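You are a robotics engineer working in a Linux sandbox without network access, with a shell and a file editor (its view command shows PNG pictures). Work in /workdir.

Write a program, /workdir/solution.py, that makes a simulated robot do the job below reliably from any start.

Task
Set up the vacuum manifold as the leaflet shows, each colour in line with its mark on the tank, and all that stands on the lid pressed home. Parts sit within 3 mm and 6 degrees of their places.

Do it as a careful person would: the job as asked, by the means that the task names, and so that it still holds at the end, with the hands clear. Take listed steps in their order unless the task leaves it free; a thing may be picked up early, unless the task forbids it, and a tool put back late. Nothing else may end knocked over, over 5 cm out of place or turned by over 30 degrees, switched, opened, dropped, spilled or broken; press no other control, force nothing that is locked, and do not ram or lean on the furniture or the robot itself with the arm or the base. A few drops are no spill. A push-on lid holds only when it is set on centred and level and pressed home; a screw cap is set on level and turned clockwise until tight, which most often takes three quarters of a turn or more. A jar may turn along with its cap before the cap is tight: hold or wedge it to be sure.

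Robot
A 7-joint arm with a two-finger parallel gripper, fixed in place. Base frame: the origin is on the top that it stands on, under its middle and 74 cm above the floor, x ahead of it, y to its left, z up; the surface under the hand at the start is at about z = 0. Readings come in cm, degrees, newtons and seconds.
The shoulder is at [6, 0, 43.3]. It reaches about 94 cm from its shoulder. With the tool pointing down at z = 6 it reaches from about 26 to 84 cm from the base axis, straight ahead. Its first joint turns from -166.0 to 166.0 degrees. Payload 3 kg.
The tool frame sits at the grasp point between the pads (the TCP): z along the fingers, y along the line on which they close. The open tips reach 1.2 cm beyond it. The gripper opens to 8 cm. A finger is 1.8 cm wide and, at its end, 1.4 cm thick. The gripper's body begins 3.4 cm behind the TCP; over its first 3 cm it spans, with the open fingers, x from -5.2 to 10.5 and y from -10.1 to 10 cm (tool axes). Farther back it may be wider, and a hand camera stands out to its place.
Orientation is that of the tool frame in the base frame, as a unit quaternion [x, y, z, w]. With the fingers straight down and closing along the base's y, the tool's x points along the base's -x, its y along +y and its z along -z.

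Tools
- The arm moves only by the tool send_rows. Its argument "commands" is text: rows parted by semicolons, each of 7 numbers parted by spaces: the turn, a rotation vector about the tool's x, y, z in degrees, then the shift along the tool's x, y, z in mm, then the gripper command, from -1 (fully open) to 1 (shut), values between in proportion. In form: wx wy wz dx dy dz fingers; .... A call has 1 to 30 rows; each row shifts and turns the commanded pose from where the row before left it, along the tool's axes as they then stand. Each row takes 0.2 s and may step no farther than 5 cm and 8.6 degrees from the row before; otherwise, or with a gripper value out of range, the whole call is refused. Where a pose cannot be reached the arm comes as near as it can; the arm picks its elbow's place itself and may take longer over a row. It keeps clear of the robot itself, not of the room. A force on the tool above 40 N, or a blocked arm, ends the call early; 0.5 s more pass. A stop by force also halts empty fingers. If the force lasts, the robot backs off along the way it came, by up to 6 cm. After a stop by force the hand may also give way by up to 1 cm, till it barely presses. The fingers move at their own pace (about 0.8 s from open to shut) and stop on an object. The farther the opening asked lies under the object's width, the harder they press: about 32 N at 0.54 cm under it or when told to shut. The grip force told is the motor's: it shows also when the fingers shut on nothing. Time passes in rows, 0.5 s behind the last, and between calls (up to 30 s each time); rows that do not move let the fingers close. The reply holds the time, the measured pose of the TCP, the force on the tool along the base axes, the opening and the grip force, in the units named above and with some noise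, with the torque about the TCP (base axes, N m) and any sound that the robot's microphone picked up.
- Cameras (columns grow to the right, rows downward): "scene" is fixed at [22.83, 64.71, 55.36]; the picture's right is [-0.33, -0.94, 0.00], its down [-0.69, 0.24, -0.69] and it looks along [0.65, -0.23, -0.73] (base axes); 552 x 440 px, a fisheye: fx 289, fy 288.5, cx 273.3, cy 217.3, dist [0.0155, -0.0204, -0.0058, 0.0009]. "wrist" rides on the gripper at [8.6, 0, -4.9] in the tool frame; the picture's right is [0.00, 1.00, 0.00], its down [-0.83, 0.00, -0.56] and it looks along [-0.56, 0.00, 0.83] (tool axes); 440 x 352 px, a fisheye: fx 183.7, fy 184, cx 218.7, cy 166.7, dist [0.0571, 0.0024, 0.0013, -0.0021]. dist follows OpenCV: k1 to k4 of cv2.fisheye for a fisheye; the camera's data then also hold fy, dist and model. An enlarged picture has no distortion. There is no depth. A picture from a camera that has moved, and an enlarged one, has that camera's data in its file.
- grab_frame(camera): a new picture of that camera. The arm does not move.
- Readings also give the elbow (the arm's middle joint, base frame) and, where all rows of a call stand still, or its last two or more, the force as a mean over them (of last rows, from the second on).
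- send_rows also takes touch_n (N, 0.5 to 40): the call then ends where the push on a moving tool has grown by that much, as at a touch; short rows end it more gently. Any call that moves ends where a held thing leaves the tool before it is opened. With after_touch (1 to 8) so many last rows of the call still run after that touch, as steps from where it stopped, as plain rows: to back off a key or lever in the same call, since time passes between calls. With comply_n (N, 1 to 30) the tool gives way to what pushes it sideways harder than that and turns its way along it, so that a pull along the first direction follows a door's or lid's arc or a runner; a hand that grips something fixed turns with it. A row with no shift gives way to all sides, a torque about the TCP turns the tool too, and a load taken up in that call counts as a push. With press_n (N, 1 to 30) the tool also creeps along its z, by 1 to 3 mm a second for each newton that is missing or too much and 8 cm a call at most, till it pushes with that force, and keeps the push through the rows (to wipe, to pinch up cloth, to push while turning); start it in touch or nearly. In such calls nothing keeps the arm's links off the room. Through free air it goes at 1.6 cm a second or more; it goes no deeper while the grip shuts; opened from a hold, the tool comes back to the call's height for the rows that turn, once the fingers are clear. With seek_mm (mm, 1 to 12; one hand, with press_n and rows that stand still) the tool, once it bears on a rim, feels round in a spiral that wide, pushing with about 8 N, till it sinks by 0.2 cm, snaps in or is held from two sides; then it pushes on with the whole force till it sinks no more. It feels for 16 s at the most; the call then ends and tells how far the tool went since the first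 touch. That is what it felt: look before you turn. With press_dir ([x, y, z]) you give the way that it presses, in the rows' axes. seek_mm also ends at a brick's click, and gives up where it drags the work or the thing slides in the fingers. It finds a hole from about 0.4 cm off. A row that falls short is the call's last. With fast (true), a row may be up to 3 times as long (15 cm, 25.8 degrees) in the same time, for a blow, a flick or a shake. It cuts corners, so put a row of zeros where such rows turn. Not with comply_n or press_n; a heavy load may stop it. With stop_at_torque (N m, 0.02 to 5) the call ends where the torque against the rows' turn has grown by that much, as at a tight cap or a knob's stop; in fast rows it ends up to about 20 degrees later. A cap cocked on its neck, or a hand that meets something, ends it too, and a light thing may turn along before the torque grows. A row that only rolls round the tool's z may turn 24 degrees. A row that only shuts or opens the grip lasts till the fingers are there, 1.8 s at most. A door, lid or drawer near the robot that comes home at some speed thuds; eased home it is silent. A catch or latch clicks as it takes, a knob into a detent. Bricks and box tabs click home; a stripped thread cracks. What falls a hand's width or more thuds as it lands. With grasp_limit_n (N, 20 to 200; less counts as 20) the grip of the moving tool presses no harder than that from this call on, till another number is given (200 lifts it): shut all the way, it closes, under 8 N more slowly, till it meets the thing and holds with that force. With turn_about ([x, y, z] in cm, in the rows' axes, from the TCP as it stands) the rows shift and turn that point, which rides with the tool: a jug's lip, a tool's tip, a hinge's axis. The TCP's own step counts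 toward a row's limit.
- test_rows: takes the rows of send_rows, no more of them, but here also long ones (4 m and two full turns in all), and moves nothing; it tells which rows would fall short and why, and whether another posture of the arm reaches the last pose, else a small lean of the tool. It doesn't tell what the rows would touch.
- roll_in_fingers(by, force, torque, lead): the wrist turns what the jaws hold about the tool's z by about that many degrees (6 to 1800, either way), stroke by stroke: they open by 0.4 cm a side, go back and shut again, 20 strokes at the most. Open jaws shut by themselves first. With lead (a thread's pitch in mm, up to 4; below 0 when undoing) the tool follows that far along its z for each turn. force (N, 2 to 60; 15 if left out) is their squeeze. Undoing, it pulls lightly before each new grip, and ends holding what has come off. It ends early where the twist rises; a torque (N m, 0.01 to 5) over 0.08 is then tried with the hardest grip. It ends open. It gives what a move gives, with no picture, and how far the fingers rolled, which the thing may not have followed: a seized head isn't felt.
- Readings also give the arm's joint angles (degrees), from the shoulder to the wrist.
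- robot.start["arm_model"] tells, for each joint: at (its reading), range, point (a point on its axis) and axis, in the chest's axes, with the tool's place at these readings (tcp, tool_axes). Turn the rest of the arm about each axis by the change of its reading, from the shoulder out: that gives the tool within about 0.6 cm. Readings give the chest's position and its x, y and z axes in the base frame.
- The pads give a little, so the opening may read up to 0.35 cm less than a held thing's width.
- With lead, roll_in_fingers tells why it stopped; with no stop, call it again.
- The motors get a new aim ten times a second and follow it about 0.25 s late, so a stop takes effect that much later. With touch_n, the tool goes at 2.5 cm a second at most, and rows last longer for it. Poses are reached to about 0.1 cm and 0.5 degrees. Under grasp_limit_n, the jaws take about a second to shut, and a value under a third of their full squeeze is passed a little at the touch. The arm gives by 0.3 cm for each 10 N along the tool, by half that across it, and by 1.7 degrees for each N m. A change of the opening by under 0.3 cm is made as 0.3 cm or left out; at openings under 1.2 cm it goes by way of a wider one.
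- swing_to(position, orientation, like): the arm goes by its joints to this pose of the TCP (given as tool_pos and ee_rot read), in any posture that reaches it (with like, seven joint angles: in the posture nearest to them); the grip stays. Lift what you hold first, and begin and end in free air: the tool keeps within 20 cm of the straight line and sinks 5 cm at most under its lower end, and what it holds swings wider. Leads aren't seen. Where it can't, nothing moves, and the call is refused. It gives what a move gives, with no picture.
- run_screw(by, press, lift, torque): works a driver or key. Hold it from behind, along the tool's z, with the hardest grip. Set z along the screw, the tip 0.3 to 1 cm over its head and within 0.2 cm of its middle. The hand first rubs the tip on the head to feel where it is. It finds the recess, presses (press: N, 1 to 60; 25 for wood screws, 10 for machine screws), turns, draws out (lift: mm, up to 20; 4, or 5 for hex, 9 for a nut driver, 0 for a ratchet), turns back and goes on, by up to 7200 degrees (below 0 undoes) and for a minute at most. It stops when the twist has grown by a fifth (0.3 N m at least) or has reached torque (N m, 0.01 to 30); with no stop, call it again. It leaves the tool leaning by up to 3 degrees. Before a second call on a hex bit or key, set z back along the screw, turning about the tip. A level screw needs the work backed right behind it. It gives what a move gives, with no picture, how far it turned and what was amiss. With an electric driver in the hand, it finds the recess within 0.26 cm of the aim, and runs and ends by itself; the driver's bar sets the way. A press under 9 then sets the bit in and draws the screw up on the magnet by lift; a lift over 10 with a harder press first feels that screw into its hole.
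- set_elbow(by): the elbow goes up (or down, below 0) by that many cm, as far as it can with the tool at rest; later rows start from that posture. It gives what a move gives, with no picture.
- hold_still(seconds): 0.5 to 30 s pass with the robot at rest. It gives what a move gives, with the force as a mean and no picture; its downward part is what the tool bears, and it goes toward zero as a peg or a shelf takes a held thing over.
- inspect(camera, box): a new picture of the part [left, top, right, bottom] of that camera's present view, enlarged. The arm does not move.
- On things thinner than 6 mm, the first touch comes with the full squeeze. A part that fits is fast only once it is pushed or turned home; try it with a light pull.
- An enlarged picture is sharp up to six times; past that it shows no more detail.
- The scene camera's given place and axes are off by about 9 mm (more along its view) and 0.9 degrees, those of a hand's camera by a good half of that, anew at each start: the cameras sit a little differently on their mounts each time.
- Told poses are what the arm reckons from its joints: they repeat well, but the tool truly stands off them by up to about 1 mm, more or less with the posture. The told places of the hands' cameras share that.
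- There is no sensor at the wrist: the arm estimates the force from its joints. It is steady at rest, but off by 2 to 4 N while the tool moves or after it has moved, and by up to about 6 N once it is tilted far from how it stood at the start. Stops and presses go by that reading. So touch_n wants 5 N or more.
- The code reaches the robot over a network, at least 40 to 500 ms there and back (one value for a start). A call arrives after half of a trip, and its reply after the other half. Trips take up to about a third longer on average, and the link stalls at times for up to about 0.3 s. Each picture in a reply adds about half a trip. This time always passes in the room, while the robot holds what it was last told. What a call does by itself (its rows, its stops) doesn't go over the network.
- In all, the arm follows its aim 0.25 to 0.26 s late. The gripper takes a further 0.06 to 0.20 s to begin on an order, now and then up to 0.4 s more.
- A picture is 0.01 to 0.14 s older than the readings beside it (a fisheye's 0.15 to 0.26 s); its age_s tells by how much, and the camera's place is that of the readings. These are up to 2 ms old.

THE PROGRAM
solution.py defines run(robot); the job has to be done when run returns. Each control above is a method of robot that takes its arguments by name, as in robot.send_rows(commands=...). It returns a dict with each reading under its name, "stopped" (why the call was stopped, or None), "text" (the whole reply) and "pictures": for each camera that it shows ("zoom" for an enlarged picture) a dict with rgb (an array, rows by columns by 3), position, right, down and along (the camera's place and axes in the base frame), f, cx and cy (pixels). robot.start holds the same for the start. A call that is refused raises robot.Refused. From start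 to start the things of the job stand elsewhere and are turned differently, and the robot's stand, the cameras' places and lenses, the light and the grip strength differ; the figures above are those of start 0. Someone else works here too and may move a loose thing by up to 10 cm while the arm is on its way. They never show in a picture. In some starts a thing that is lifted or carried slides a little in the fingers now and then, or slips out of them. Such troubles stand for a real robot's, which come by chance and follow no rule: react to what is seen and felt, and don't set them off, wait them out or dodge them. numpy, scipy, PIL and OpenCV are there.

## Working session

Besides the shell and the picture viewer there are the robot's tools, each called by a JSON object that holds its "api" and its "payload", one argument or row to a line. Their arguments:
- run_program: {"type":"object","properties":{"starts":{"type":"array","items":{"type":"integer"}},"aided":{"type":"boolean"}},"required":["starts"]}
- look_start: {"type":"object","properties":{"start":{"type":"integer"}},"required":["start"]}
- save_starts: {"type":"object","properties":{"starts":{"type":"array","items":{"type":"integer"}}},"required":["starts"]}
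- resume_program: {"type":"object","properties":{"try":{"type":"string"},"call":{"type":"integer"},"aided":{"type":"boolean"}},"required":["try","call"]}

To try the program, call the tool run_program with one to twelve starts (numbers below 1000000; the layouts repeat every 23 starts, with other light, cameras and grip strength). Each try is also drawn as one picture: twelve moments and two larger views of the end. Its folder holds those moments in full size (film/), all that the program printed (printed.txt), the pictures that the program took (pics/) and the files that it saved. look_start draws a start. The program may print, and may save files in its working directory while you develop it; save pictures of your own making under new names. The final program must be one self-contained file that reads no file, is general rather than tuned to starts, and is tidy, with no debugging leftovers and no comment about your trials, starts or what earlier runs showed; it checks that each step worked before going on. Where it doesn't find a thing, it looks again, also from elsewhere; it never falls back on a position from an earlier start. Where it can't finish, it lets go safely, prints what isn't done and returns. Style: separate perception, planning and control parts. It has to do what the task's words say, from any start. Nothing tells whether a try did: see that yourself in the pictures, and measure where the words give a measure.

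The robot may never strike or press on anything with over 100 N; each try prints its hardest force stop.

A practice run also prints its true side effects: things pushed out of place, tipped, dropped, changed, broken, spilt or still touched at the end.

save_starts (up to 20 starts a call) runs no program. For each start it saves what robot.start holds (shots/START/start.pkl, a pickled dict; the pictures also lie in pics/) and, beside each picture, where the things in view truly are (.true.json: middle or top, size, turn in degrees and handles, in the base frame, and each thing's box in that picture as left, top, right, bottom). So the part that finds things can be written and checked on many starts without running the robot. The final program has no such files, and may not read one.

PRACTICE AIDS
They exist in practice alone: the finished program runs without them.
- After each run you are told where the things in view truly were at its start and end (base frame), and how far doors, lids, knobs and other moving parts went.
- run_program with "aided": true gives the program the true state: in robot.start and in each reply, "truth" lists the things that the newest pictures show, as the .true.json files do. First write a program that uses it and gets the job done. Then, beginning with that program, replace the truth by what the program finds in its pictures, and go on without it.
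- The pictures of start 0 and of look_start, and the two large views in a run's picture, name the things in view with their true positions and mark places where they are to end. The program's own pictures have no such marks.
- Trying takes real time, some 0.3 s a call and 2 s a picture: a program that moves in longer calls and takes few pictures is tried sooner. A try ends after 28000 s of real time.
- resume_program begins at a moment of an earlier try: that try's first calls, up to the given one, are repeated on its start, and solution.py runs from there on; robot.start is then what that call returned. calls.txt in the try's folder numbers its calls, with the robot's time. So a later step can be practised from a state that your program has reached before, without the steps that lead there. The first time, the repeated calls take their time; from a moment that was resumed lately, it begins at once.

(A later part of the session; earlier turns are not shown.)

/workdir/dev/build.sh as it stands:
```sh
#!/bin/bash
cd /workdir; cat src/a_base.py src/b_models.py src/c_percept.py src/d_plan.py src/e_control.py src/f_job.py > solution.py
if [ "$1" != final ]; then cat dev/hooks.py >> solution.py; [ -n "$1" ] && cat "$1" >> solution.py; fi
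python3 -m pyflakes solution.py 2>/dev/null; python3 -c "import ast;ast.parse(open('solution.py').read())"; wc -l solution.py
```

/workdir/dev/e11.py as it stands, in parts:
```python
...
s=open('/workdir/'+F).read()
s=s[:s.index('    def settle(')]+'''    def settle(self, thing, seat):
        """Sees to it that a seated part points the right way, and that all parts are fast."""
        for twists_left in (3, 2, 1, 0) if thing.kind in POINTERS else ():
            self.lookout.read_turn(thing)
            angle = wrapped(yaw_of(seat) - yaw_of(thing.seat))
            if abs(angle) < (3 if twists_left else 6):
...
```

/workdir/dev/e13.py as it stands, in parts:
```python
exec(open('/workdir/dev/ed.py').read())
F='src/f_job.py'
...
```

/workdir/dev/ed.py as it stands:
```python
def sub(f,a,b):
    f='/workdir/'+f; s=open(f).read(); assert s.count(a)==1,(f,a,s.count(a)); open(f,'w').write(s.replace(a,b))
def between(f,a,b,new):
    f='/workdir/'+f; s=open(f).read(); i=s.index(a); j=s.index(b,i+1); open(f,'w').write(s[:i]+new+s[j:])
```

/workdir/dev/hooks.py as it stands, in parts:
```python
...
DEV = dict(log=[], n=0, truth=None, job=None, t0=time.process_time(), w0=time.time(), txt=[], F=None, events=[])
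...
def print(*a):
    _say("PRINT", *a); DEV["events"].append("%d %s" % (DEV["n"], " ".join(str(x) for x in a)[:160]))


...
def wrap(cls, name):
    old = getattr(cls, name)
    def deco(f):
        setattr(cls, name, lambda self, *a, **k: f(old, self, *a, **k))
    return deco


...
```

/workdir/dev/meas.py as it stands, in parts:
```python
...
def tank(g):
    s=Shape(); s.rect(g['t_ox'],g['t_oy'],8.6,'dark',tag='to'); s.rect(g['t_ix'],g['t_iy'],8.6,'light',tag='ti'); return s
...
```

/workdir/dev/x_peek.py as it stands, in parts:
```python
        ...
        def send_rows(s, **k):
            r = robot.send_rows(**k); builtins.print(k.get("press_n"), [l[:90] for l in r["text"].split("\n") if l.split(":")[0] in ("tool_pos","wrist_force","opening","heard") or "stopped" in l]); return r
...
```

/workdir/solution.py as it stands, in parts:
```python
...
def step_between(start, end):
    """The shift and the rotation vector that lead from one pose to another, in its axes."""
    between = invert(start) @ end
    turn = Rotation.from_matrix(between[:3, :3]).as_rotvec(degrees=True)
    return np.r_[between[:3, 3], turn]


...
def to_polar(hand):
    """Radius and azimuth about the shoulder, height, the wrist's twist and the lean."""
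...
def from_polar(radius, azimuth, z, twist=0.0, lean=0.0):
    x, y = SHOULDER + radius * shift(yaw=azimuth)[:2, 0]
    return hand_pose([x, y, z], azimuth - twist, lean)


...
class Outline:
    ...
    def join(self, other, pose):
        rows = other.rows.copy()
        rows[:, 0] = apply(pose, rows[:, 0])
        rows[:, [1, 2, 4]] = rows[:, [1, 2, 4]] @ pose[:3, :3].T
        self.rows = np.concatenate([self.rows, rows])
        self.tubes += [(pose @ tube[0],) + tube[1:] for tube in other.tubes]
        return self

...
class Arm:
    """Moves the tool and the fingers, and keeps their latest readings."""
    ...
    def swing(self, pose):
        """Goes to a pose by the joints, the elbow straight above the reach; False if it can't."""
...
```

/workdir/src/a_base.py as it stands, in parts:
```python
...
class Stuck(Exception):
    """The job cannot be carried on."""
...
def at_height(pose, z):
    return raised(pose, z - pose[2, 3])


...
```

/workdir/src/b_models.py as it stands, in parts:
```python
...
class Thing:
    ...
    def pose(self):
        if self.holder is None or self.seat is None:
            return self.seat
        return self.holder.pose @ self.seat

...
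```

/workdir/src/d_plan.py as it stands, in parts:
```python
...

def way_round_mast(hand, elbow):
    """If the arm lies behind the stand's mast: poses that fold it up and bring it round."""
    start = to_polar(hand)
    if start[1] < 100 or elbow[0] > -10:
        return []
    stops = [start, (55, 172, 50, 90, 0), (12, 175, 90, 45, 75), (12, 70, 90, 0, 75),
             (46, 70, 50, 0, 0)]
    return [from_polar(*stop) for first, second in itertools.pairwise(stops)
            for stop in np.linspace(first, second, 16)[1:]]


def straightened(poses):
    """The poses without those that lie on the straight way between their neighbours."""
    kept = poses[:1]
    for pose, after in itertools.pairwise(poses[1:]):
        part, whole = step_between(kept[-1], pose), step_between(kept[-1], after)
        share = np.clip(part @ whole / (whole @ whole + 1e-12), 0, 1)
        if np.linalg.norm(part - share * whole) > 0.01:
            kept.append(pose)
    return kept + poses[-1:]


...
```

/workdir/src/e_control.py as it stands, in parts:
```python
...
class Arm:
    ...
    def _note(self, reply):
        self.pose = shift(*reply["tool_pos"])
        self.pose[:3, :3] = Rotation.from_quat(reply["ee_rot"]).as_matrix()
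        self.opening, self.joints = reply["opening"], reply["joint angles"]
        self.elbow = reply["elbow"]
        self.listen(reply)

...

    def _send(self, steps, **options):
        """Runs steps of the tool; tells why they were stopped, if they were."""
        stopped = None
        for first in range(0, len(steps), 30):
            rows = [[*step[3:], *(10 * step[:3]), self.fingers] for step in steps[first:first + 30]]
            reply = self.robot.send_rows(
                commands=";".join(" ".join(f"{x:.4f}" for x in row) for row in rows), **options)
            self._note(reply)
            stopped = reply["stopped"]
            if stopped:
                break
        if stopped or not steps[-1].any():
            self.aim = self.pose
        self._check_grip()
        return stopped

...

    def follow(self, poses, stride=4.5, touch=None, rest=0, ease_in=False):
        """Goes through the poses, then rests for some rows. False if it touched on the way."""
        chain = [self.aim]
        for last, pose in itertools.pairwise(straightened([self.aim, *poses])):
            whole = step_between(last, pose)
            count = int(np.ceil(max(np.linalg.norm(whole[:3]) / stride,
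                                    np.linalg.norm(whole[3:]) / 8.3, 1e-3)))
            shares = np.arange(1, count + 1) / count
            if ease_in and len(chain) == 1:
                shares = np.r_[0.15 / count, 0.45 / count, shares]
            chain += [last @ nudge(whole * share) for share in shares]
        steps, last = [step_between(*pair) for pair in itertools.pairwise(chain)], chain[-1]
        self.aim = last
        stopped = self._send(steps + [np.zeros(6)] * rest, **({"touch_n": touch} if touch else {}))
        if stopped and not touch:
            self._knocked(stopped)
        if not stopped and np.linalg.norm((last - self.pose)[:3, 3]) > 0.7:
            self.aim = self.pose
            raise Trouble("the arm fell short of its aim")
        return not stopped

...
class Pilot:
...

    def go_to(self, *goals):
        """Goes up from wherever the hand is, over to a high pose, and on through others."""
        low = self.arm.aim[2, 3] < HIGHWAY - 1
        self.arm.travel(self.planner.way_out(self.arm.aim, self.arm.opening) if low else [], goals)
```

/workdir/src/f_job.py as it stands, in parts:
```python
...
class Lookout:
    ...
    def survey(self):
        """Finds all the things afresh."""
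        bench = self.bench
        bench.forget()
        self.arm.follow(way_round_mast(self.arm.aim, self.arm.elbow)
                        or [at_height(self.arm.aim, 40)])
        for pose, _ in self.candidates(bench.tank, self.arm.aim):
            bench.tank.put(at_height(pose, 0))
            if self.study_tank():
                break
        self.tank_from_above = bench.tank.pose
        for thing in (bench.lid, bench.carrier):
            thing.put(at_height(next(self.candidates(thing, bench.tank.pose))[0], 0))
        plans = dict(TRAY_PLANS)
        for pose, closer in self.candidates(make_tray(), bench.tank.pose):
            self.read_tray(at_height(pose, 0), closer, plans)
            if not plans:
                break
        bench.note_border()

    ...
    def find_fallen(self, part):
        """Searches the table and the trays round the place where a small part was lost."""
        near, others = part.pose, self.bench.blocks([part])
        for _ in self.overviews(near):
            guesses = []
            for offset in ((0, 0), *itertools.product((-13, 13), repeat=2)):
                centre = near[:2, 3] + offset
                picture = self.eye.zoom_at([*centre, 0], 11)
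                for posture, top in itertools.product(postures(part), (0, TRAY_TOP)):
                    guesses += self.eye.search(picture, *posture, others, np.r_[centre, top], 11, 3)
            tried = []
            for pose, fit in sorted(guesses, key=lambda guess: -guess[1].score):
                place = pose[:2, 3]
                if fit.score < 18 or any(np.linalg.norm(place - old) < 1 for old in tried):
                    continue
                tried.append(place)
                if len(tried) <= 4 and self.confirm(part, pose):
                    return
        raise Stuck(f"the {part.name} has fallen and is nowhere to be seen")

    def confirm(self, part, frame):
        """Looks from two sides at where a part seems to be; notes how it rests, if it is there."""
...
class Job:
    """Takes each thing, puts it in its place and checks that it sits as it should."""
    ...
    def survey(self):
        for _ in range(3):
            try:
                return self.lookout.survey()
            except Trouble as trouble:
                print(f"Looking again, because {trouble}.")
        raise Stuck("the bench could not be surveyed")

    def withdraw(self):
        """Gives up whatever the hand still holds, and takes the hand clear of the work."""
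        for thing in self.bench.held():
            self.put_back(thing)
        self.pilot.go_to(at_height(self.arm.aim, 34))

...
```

```bash
cd /workdir; ls runs/053_start345/pics/*.png | sed 's/.*\///;s/_.*//' | tr '\n' ' '; sed -n 125,150p runs/053_start345/calls.txt | tr '\n' ';'; cat dev/sheet.py
```

```text
000 000 004 006 008 011 014 016 017 020 021 023 025 026 029 036 037 039 041 048 052 056 060 061 063 064 070 074 078 083 084 087 088 094 098 101 105 106 108 109 115 119 123 128 129 131 132 138 142 150 151 154 156 162 166 169 175 178 183 184 185 186 187 189 190 191 192 193 195 196 197 198 199 203 204 205 206 207 209 213 217 218 219 220 221 223 228 232 233 234 235 236 239 243 247 248 249 250 252 254 255 256 257 258 260 261 262 263 264 267 268 269 270 271 274 277 281 282 283 284 285 288 292 296 297 298 299 300 302 304 305 306 307 309 310 311 312 313 316 317 318 319 320 322 326 330 331 332 333 334 125 214.8 s inspect;126 217.6 s send_rows;127 217.8 s inspect;128 226.8 s send_rows;129 229.1 s send_rows;130 230.7 s send_rows;131 232.6 s send_rows;132 232.8 s inspect;133 234.9 s send_rows;134 241.4 s send_rows;135 241.6 s inspect;136 245.3 s send_rows;137 246.8 s send_rows;138 247.0 s inspect;139 249.3 s send_rows;140 252.4 s send_rows;141 254.0 s swing_to;142 256.9 s send_rows;143 257.1 s inspect;144 258.2 s send_rows;145 264.7 s send_rows;146 264.9 s inspect;147 266.4 s send_rows;148 268.4 s swing_to;149 272.1 s send_rows;150 272.2 s inspect;import sys, cv2, numpy as np
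run, names, cols, size = sys.argv[1], sys.argv[2].split(), int(sys.argv[3]), int(sys.argv[4])
import glob
ims=[]
for n in names:
    f=glob.glob('/workdir/runs/%s/pics/%s_*.png'%(run,n))[0]
    im=cv2.imread(f); s=size/max(im.shape[:2]); im=cv2.resize(im,None,fx=s,fy=s,interpolation=cv2.INTER_AREA)
    c=np.zeros((size,size,3),np.uint8); c[:im.shape[0],:im.shape[1]]=im
    cv2.putText(c,n,(4,16),0,0.55,(0,255,255),1); ims.append(c)
while len(ims)%cols: ims.append(np.zeros_like(ims[0]))
cv2.imwrite('/workdir/v/a.png',np.vstack([np.hstack(ims[i:i+cols]) for i in range(0,len(ims),cols)]))
```

```bash
cd /workdir; python3 dev/sheet.py 053_start345 "162 166 175 178 183 184 185 186 187 189 190 191 192 193 195 196 197 198 199 203 204 205 206 207" 6 320
```

```text
(no output)
```

View /workdir/v/a.png

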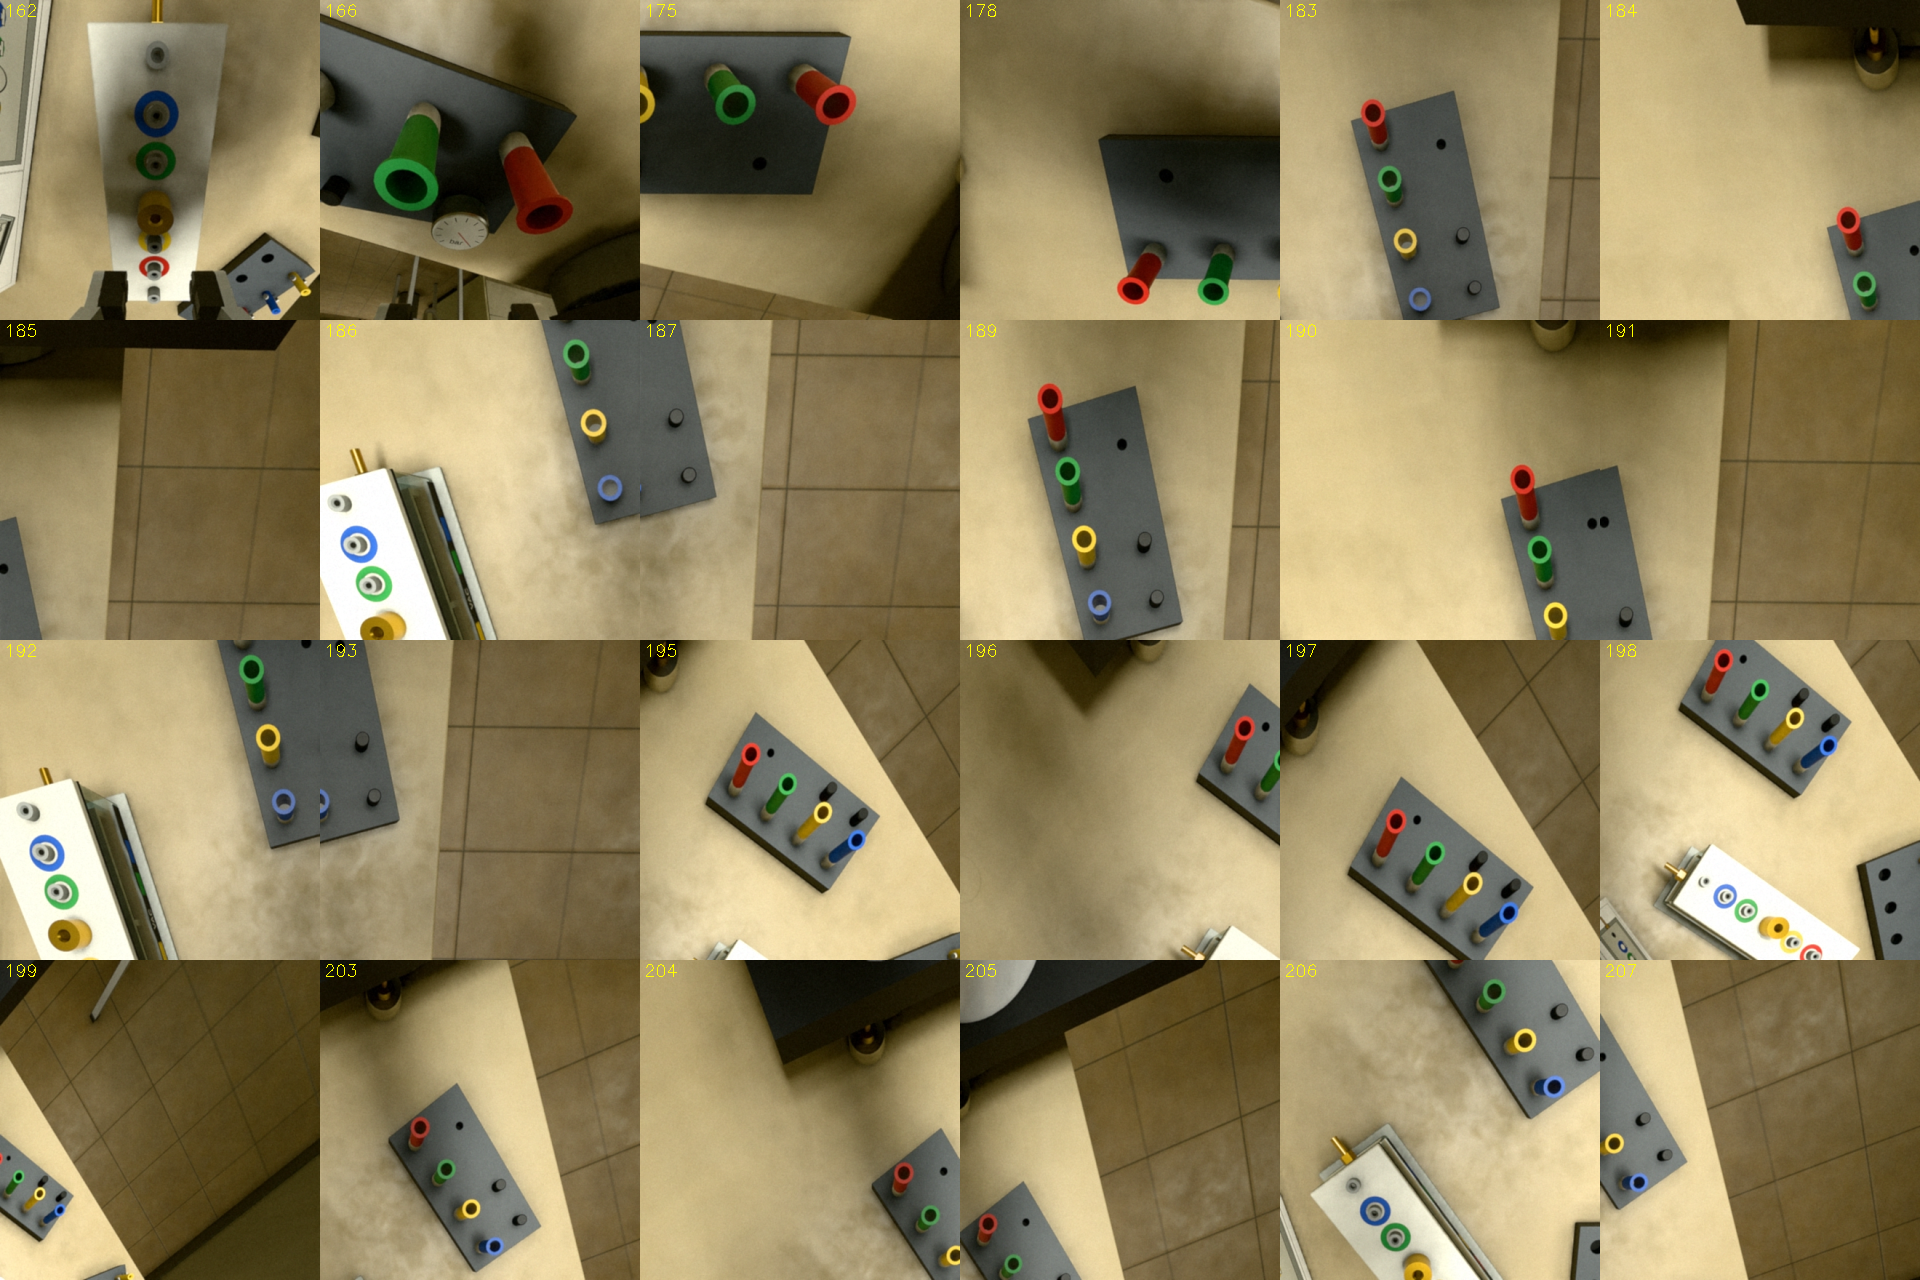

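```bash
cd /workdir; python3 - <<'E'
import cv2,glob,numpy as np
ims=[]
for r in ('053_start345','053_start347','044_start316'):
    calls=[l.split() for l in open(f'runs/{r}/calls.txt')]
    pics=sorted(glob.glob(f'runs/{r}/pics/*.png'))[2:]
    k=[i for i,p in enumerate(pics) if 160<int(p.split('/')[-1][:3])<176]
    print(r,[pics[i][-12:] for i in k])
    row=[cv2.resize(cv2.imread(pics[i]),(380,380)) for i in k][:5]
    while len(row)<5: row.append(row[0]*0)
    ims.append(np.hstack(row))
cv2.imwrite('v/a.png',np.vstack(ims))
E
cat > dev/x_mast.py <<'E'


def rows_of(start, poses):
    steps = [step_between(*pair) for pair in itertools.pairwise([start, *poses])]
    return ";".join(" ".join(f"{x:.4f}" for x in [*s[3:], *(10 * s[:3]), -1]) for s in steps)

def through(*stops, n=6):
    return [from_polar(*stop) for a, b in itertools.pairwise(stops) for stop in np.linspace(a, b, n + 1)[1:]]

def run(robot):
    np.set_printoptions(precision=1, suppress=True)
    arm = Arm(robot); s = to_polar(arm.pose)
    print(s, arm.elbow)
    ways = dict(direct=through(s, (s[0], s[1], 40, s[3], 0), (46, 70, 40, 0, 0), n=10),
                direct2=through(s, (46, 70, 40, 70, 0), (46, 70, 40, 0, 0), n=10),
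                round=through(s, (55, 172, 50, 90, 0), (12, 175, 90, 45, 75), (12, 70, 90, 0, 75), (46, 70, 50, 0, 0), n=7),
                round2=through(s, (58, s[1], 40, s[3], 0), (55, 172, 50, 90, 0), (12, 175, 90, 45, 75), (12, 70, 90, 0, 75), (46, 70, 50, 0, 0), n=6))
    for name, way in ways.items():
        try: r = robot.test_rows(commands=rows_of(arm.pose, way)); print(name, sorted(r), r["text"][:260])
        except robot.Refused as e: print(name, "refused", e)
    print("swing", arm.swing(from_polar(46, 70, 40, 0, 0)), arm.joints)
E
cat dev/final_053.py dev/x_mast.py > solution.py
```

```text
053_start345 ['162_zoom.png', '166_zoom.png', '169_zoom.png', '175_zoom.png']
053_start347 ['162_zoom.png', '166_zoom.png', '169_zoom.png', '175_zoom.png']
044_start316 ['163_zoom.png', '169_zoom.png', '172_zoom.png']
```

View /workdir/v/a.png

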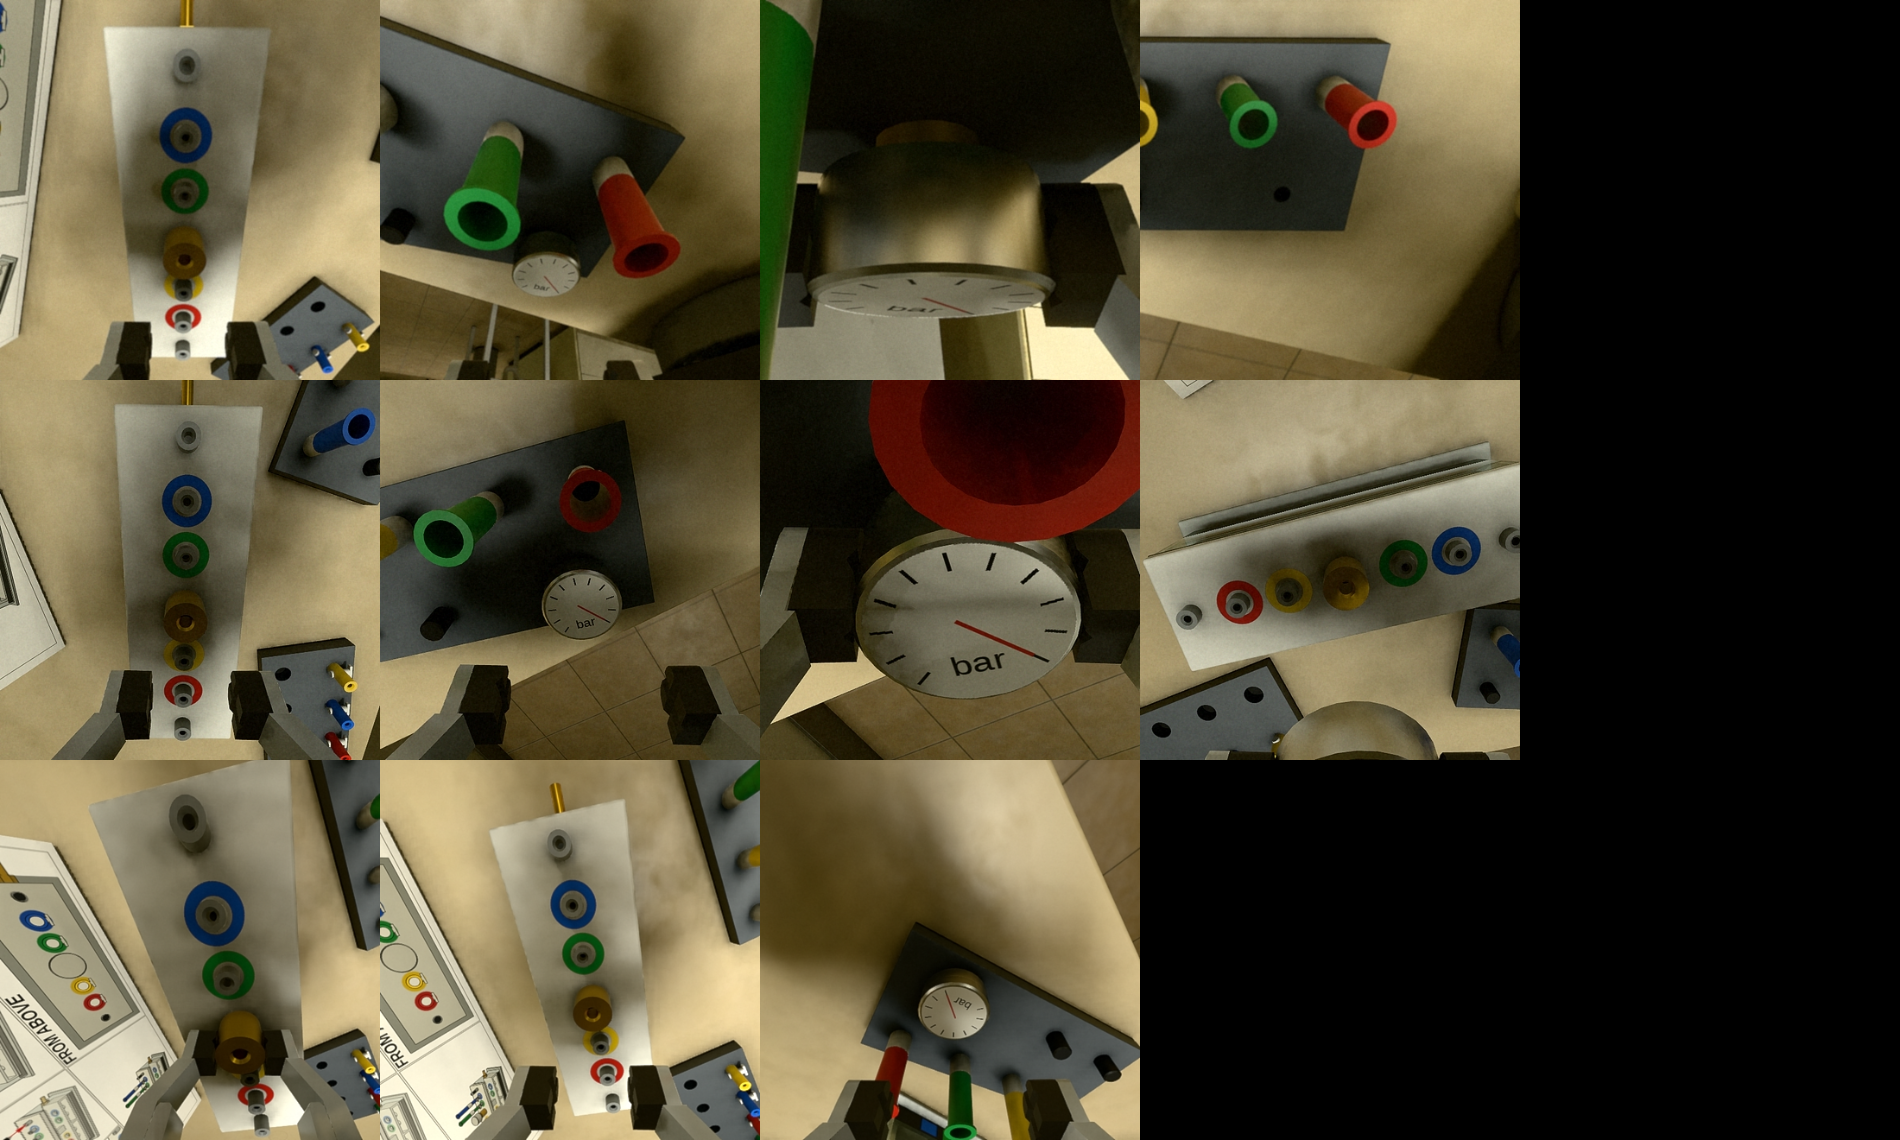

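{"api": "run_program", "payload": {
  "starts": [337,38,84],
  "aided": true
}}

```text
start 337: the program ran to its end; ended at 1 s after 5 calls; force stops 0; side effects: none; picture: runs/055_start337/film.png
truly, at the start (base frame, cm): manifold tank middle [19.0, 52.5, 4.3], turned -96.0 degrees; vial carrier middle [18.4, 81.1, 3.2], turned -65.0 degrees; manifold lid middle [20.3, 21.3, 1.9], turned -68.0 degrees; red vial middle [3.5, 64.0, 3.3], turned -63.0 degrees; yellow vial middle [-1.1, 72.9, 3.3], turned -63.0 degrees; green vial middle [5.8, 59.6, 3.3], turned -63.0 degrees; blue vial middle [1.2, 68.5, 3.3], turned -63.0 degrees; red tap middle [-3.9, 65.8, 2.9], turned -63.0 degrees; red cartridge middle [7.0, 32.1, 4.3], turned -74.0 degrees; yellow tap middle [0.6, 56.9, 2.9], turned -63.0 degrees; yellow cartridge middle [4.3, 41.7, 4.3], turned -74.0 degrees; green tap middle [-6.2, 70.3, 2.9], turned -63.0 degrees; green cartridge middle [5.6, 36.9, 4.3], turned -74.0 degrees; blue tap middle [-1.7, 61.4, 2.9], turned -63.0 degrees; blue cartridge middle [2.9, 46.6, 4.3], turned -74.0 degrees; black stopper middle [-2.4, 45.1, 2.3], turned -74.0 degrees
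truly, at the end (base frame, cm): manifold tank middle [19.0, 52.5, 4.3], turned -96.0 degrees; vial carrier middle [18.4, 81.1, 3.2], turned -65.0 degrees; manifold lid middle [20.3, 21.3, 1.9], turned -68.0 degrees; red vial middle [3.5, 64.0, 3.3], turned -63.0 degrees; yellow vial middle [-1.1, 72.9, 3.3], turned -63.0 degrees; green vial middle [5.8, 59.6, 3.3], turned -63.0 degrees; blue vial middle [1.2, 68.5, 3.3], turned -63.0 degrees; red tap middle [-3.9, 65.8, 2.9], turned -63.0 degrees; red cartridge middle [7.0, 32.1, 4.3], turned -74.0 degrees; yellow tap middle [0.6, 56.9, 2.9], turned -63.0 degrees; yellow cartridge middle [4.3, 41.7, 4.3], turned -74.0 degrees; green tap middle [-6.2, 70.3, 2.9], turned -63.0 degrees; green cartridge middle [5.6, 36.9, 4.3], turned -74.0 degrees; blue tap middle [-1.7, 61.4, 2.9], turned -63.0 degrees; blue cartridge middle [2.9, 46.6, 4.3], turned -74.0 degrees; black stopper middle [-2.4, 45.1, 2.3], turned -74.0 degrees
[ 35.7 114.9  28.2 114.8   0. ] [-14.81, -11.39, 65.7]
direct ['pictures', 'stopped', 'text', 'truth', 'would fall short'] would fall short: row 12, 13, 14, 15, 16, 17, 18, 19 (row 12: the arm would meet the robot's body; short by 1.0 cm and 2.0 degrees; another posture of the arm reaches the last pose)
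direct2 ['pictures', 'stopped', 'text', 'truth', 'would fall short'] would fall short: row 3, 4, 5, 6, 7, 8, 9, 10 (row 3: the arm would meet the robot's body; short by 3.2 cm and 0.0 degrees; another posture of the arm reaches the last pose)
round ['pictures', 'stopped', 'text', 'truth', 'would fall short'] would fall short: row 1, 2, 3, 4, 5, 6, 7, 8, 9, 10, 11, 12, 13, 14, 15, 16, 17, 18, 19, 20, 21, 22, 23, 24, 25, 26, 27, 28 (row 1: the arm would meet the robot's body; short by 6.3 cm and 11.0 degrees; another posture of the arm reaches the last pose)
round2 ['every row is in reach', 'pictures', 'stopped', 'text', 'truth'] every row is in reach
swing False [48.2, -49.0, 74.2, 158.1, 59.1, 57.7, 73.1]

start 38: the program ran to its end; ended at 1 s after 5 calls; force stops 0; side effects: none; picture: runs/055_start38/film.png
truly, at the start (base frame, cm): manifold tank middle [19.0, 52.5, 4.3], turned -96.0 degrees; vial carrier middle [18.4, 81.1, 3.2], turned -65.0 degrees; manifold lid middle [20.3, 21.3, 1.9], turned -68.0 degrees; red vial middle [3.5, 64.0, 3.3], turned -63.0 degrees; yellow vial middle [-1.1, 72.9, 3.3], turned -63.0 degrees; green vial middle [5.8, 59.6, 3.3], turned -63.0 degrees; blue vial middle [1.2, 68.5, 3.3], turned -63.0 degrees; red tap middle [-3.9, 65.8, 2.9], turned -63.0 degrees; red cartridge middle [7.0, 32.1, 4.3], turned -74.0 degrees; yellow tap middle [0.6, 56.9, 2.9], turned -63.0 degrees; yellow cartridge middle [4.3, 41.7, 4.3], turned -74.0 degrees; green tap middle [-6.2, 70.3, 2.9], turned -63.0 degrees; green cartridge middle [5.6, 36.9, 4.3], turned -74.0 degrees; blue tap middle [-1.7, 61.4, 2.9], turned -63.0 degrees; blue cartridge middle [2.9, 46.6, 4.3], turned -74.0 degrees; black stopper middle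 [-2.4, 45.1, 2.3], turned -74.0 degrees
truly, at the end (base frame, cm): manifold tank middle [19.0, 52.5, 4.3], turned -96.0 degrees; vial carrier middle [18.4, 81.1, 3.2], turned -65.0 degrees; manifold lid middle [20.3, 21.3, 1.9], turned -68.0 degrees; red vial middle [3.5, 64.0, 3.3], turned -63.0 degrees; yellow vial middle [-1.1, 72.9, 3.3], turned -63.0 degrees; green vial middle [5.8, 59.6, 3.3], turned -63.0 degrees; blue vial middle [1.2, 68.5, 3.3], turned -63.0 degrees; red tap middle [-3.9, 65.8, 2.9], turned -63.0 degrees; red cartridge middle [7.0, 32.1, 4.3], turned -74.0 degrees; yellow tap middle [0.6, 56.9, 2.9], turned -63.0 degrees; yellow cartridge middle [4.3, 41.7, 4.3], turned -74.0 degrees; green tap middle [-6.2, 70.3, 2.9], turned -63.0 degrees; green cartridge middle [5.6, 36.9, 4.3], turned -74.0 degrees; blue tap middle [-1.7, 61.4, 2.9], turned -63.0 degrees; blue cartridge middle [2.9, 46.6, 4.3], turned -74.0 degrees; black stopper middle [-2.4, 45.1, 2.3], turned -74.0 degrees
[ 59.1 123.8  26.7 123.6   0. ] [-21.18, 3.9, 61.0]
direct ['pictures', 'stopped', 'text', 'truth', 'would fall short'] would fall short: row 15, 16, 17, 18, 19, 20 (row 15: the arm would meet the robot's body; short by 2.5 cm and 3.0 degrees; another posture of the arm reaches the last pose)
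direct2 ['pictures', 'stopped', 'text', 'truth', 'would fall short'] would fall short: row 6, 7, 8, 9, 10, 11, 12, 13, 14, 15, 16, 17, 18, 19, 20 (row 6: the arm would meet the robot's body; short by 4.3 cm and 0.0 degrees; another posture of the arm reaches the last pose)
round ['every row is in reach', 'pictures', 'stopped', 'text', 'truth'] every row is in reach
round2 ['every row is in reach', 'pictures', 'stopped', 'text', 'truth'] every row is in reach
swing False [8.5, -51.9, 106.5, 113.9, 57.9, 62.9, 88.2]

start 84: the program ran to its end; ended at 4 s after 5 calls; force stops 0; side effects: none; picture: runs/055_start84/film.png
truly, at the start (base frame, cm): manifold tank middle [19.0, 52.5, 4.3], turned -96.0 degrees; vial carrier middle [18.4, 81.1, 3.2], turned -65.0 degrees; manifold lid middle [20.3, 21.3, 1.9], turned -68.0 degrees; red vial middle [3.5, 64.0, 3.3], turned -63.0 degrees; yellow vial middle [-1.1, 72.9, 3.3], turned -63.0 degrees; green vial middle [5.8, 59.6, 3.3], turned -63.0 degrees; blue vial middle [1.2, 68.5, 3.3], turned -63.0 degrees; red tap middle [-3.9, 65.8, 2.9], turned -63.0 degrees; red cartridge middle [7.0, 32.1, 4.3], turned -74.0 degrees; yellow tap middle [0.6, 56.9, 2.9], turned -63.0 degrees; yellow cartridge middle [4.3, 41.7, 4.3], turned -74.0 degrees; green tap middle [-6.2, 70.3, 2.9], turned -63.0 degrees; green cartridge middle [5.6, 36.9, 4.3], turned -74.0 degrees; blue tap middle [-1.7, 61.4, 2.9], turned -63.0 degrees; blue cartridge middle [2.9, 46.6, 4.3], turned -74.0 degrees; black stopper middle [-2.4, 45.1, 2.3], turned -74.0 degrees
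truly, at the end (base frame, cm): manifold tank middle [19.0, 52.5, 4.3], turned -96.0 degrees; vial carrier middle [18.4, 81.1, 3.2], turned -65.0 degrees; manifold lid middle [20.3, 21.3, 1.9], turned -68.0 degrees; red vial middle [3.5, 64.0, 3.3], turned -63.0 degrees; yellow vial middle [-1.1, 72.9, 3.3], turned -63.0 degrees; green vial middle [5.8, 59.6, 3.3], turned -63.0 degrees; blue vial middle [1.2, 68.5, 3.3], turned -63.0 degrees; red tap middle [-3.9, 65.8, 2.9], turned -63.0 degrees; red cartridge middle [7.0, 32.1, 4.3], turned -74.0 degrees; yellow tap middle [0.6, 56.9, 2.9], turned -63.0 degrees; yellow cartridge middle [4.3, 41.7, 4.3], turned -74.0 degrees; green tap middle [-6.2, 70.3, 2.9], turned -63.0 degrees; green cartridge middle [5.6, 36.9, 4.3], turned -74.0 degrees; blue tap middle [-1.7, 61.4, 2.9], turned -63.0 degrees; blue cartridge middle [2.9, 46.6, 4.3], turned -74.0 degrees; black stopper middle [-2.4, 45.1, 2.3], turned -74.0 degrees
[ 43.  100.7  36.8 100.6  -0. ] [-2.99, -1.8, 74.7]
direct ['every row is in reach', 'pictures', 'stopped', 'text', 'truth'] every row is in reach
direct2 ['every row is in reach', 'pictures', 'stopped', 'text', 'truth'] every row is in reach
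round ['pictures', 'stopped', 'text', 'truth', 'would fall short'] would fall short: row 3, 4, 5, 6, 7, 8, 9, 10, 11, 12, 13, 14, 15, 16, 17, 18, 19, 20, 21, 22, 23, 24, 25 (row 3: the arm would meet the robot's body; short by 8.8 cm and 12.0 degrees; another posture of the arm reaches the last pose)
round2 ['pictures', 'stopped', 'text', 'truth', 'would fall short'] would fall short: row 9, 10, 11, 12, 13, 14, 15, 16, 17, 18, 19, 20, 21, 22, 23, 24, 25, 26, 27, 28, 29 (row 9: the arm would meet the robot's body; short by 9.8 cm and 11.0 degrees; another posture of the arm reaches the last pose)
swing True [69.5, -12.7, 0.5, 137.6, 0.1, 55.2, -0.1]
```

```bash
cd /workdir; export OMP_NUM_THREADS=1; python3 - <<'E'
exec(open('/workdir/dev/ed.py').read())
s=open('src/d_plan.py').read()
a=s.index('def way_round_mast'); b=s.index('def straightened')
s=s[:a]+'''def ways_forward(hand):
    """Two ways from the stand's left to its front: straight, and folded up round its mast."""
    start, front = to_polar(hand), (46, 70, 50, 0, 0)
    round_mast = [start, (58, *start[1:]), (55, 172, 50, 90, 0), (12, 175, 90, 45, 75),
                  (12, 70, 90, 0, 75), front]
    for stops in ([start, front], round_mast):
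        yield [from_polar(*stop) for first, second in itertools.pairwise(stops)
               for stop in np.linspace(first, second, 7)[1:]]


'''+s[b:]
open('src/d_plan.py','w').write(s)
sub('src/e_control.py','''        self.elbow = reply["elbow"]
''','')
sub('src/e_control.py','''    def _send(self, steps, **options):''','''    def _rows(self, steps):
        rows = [[*step[3:], *(10 * step[:3]), self.fingers] for step in steps]
        return ";".join(" ".join(f"{x:.4f}" for x in row) for row in rows)

    def _send(self, steps, **options):''')
sub('src/e_control.py','''            rows = [[*step[3:], *(10 * step[:3]), self.fingers] for step in steps[first:first + 30]]
            reply = self.robot.send_rows(
                commands=";".join(" ".join(f"{x:.4f}" for x in row) for row in rows), **options)
''','''            reply = self.robot.send_rows(commands=self._rows(steps[first:first + 30]), **options)
''')
sub('src/e_control.py','''    def follow(self, poses,''','''    def can_follow(self, poses):
        """Whether the arm would get through the poses without meeting itself or its stand."""
        steps = [step_between(*pair) for pair in itertools.pairwise([self.aim, *poses])]
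        return "fall short" not in self.robot.test_rows(commands=self._rows(steps))["text"]

    def follow(self, poses,''')
sub('src/e_control.py','''    def go_to(self, *goals):''','''    def come_forward(self):
        """Raises the hand and, if it is near the stand's mast, brings it to the front."""
        arm = self.arm
        arm.follow([at_height(arm.aim, 40)])
        if to_polar(arm.aim)[1] > 90:
            arm.follow(next(filter(arm.can_follow, ways_forward(arm.aim)), [arm.aim]))

    def go_to(self, *goals):''')
sub('src/f_job.py','''        self.arm.follow(way_round_mast(self.arm.aim, self.arm.elbow)
                        or [at_height(self.arm.aim, 40)])
''','''        self.pilot.come_forward()
''')
sub('src/f_job.py','''                if len(tried) <= 4 and self.confirm(part, pose):
                    return
        raise Stuck(f"the {part.name} has fallen and is nowhere to be seen")
''','''                with contextlib.suppress(Trouble):
                    if len(tried) <= 4 and self.confirm(part, pose):
                        return
        raise Stuck(f"the {part.name} has fallen and is not to be found within reach")
''')
E
cat > dev/x_fw.py <<'E'


@wrap(Arm, "can_follow")
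def _(old, self, poses):
    r = old(self, poses); builtins.print("can", len(poses), r); return r

def _run2(self):
    self.survey(); builtins.print("surveyed", self.arm.joints, self.bench.tank.pose[:2, 3], DEV["events"]); self.withdraw()
Job.run = _run2
E
dev/build.sh dev/x_fw.py
```

```text
2299 solution.py
```

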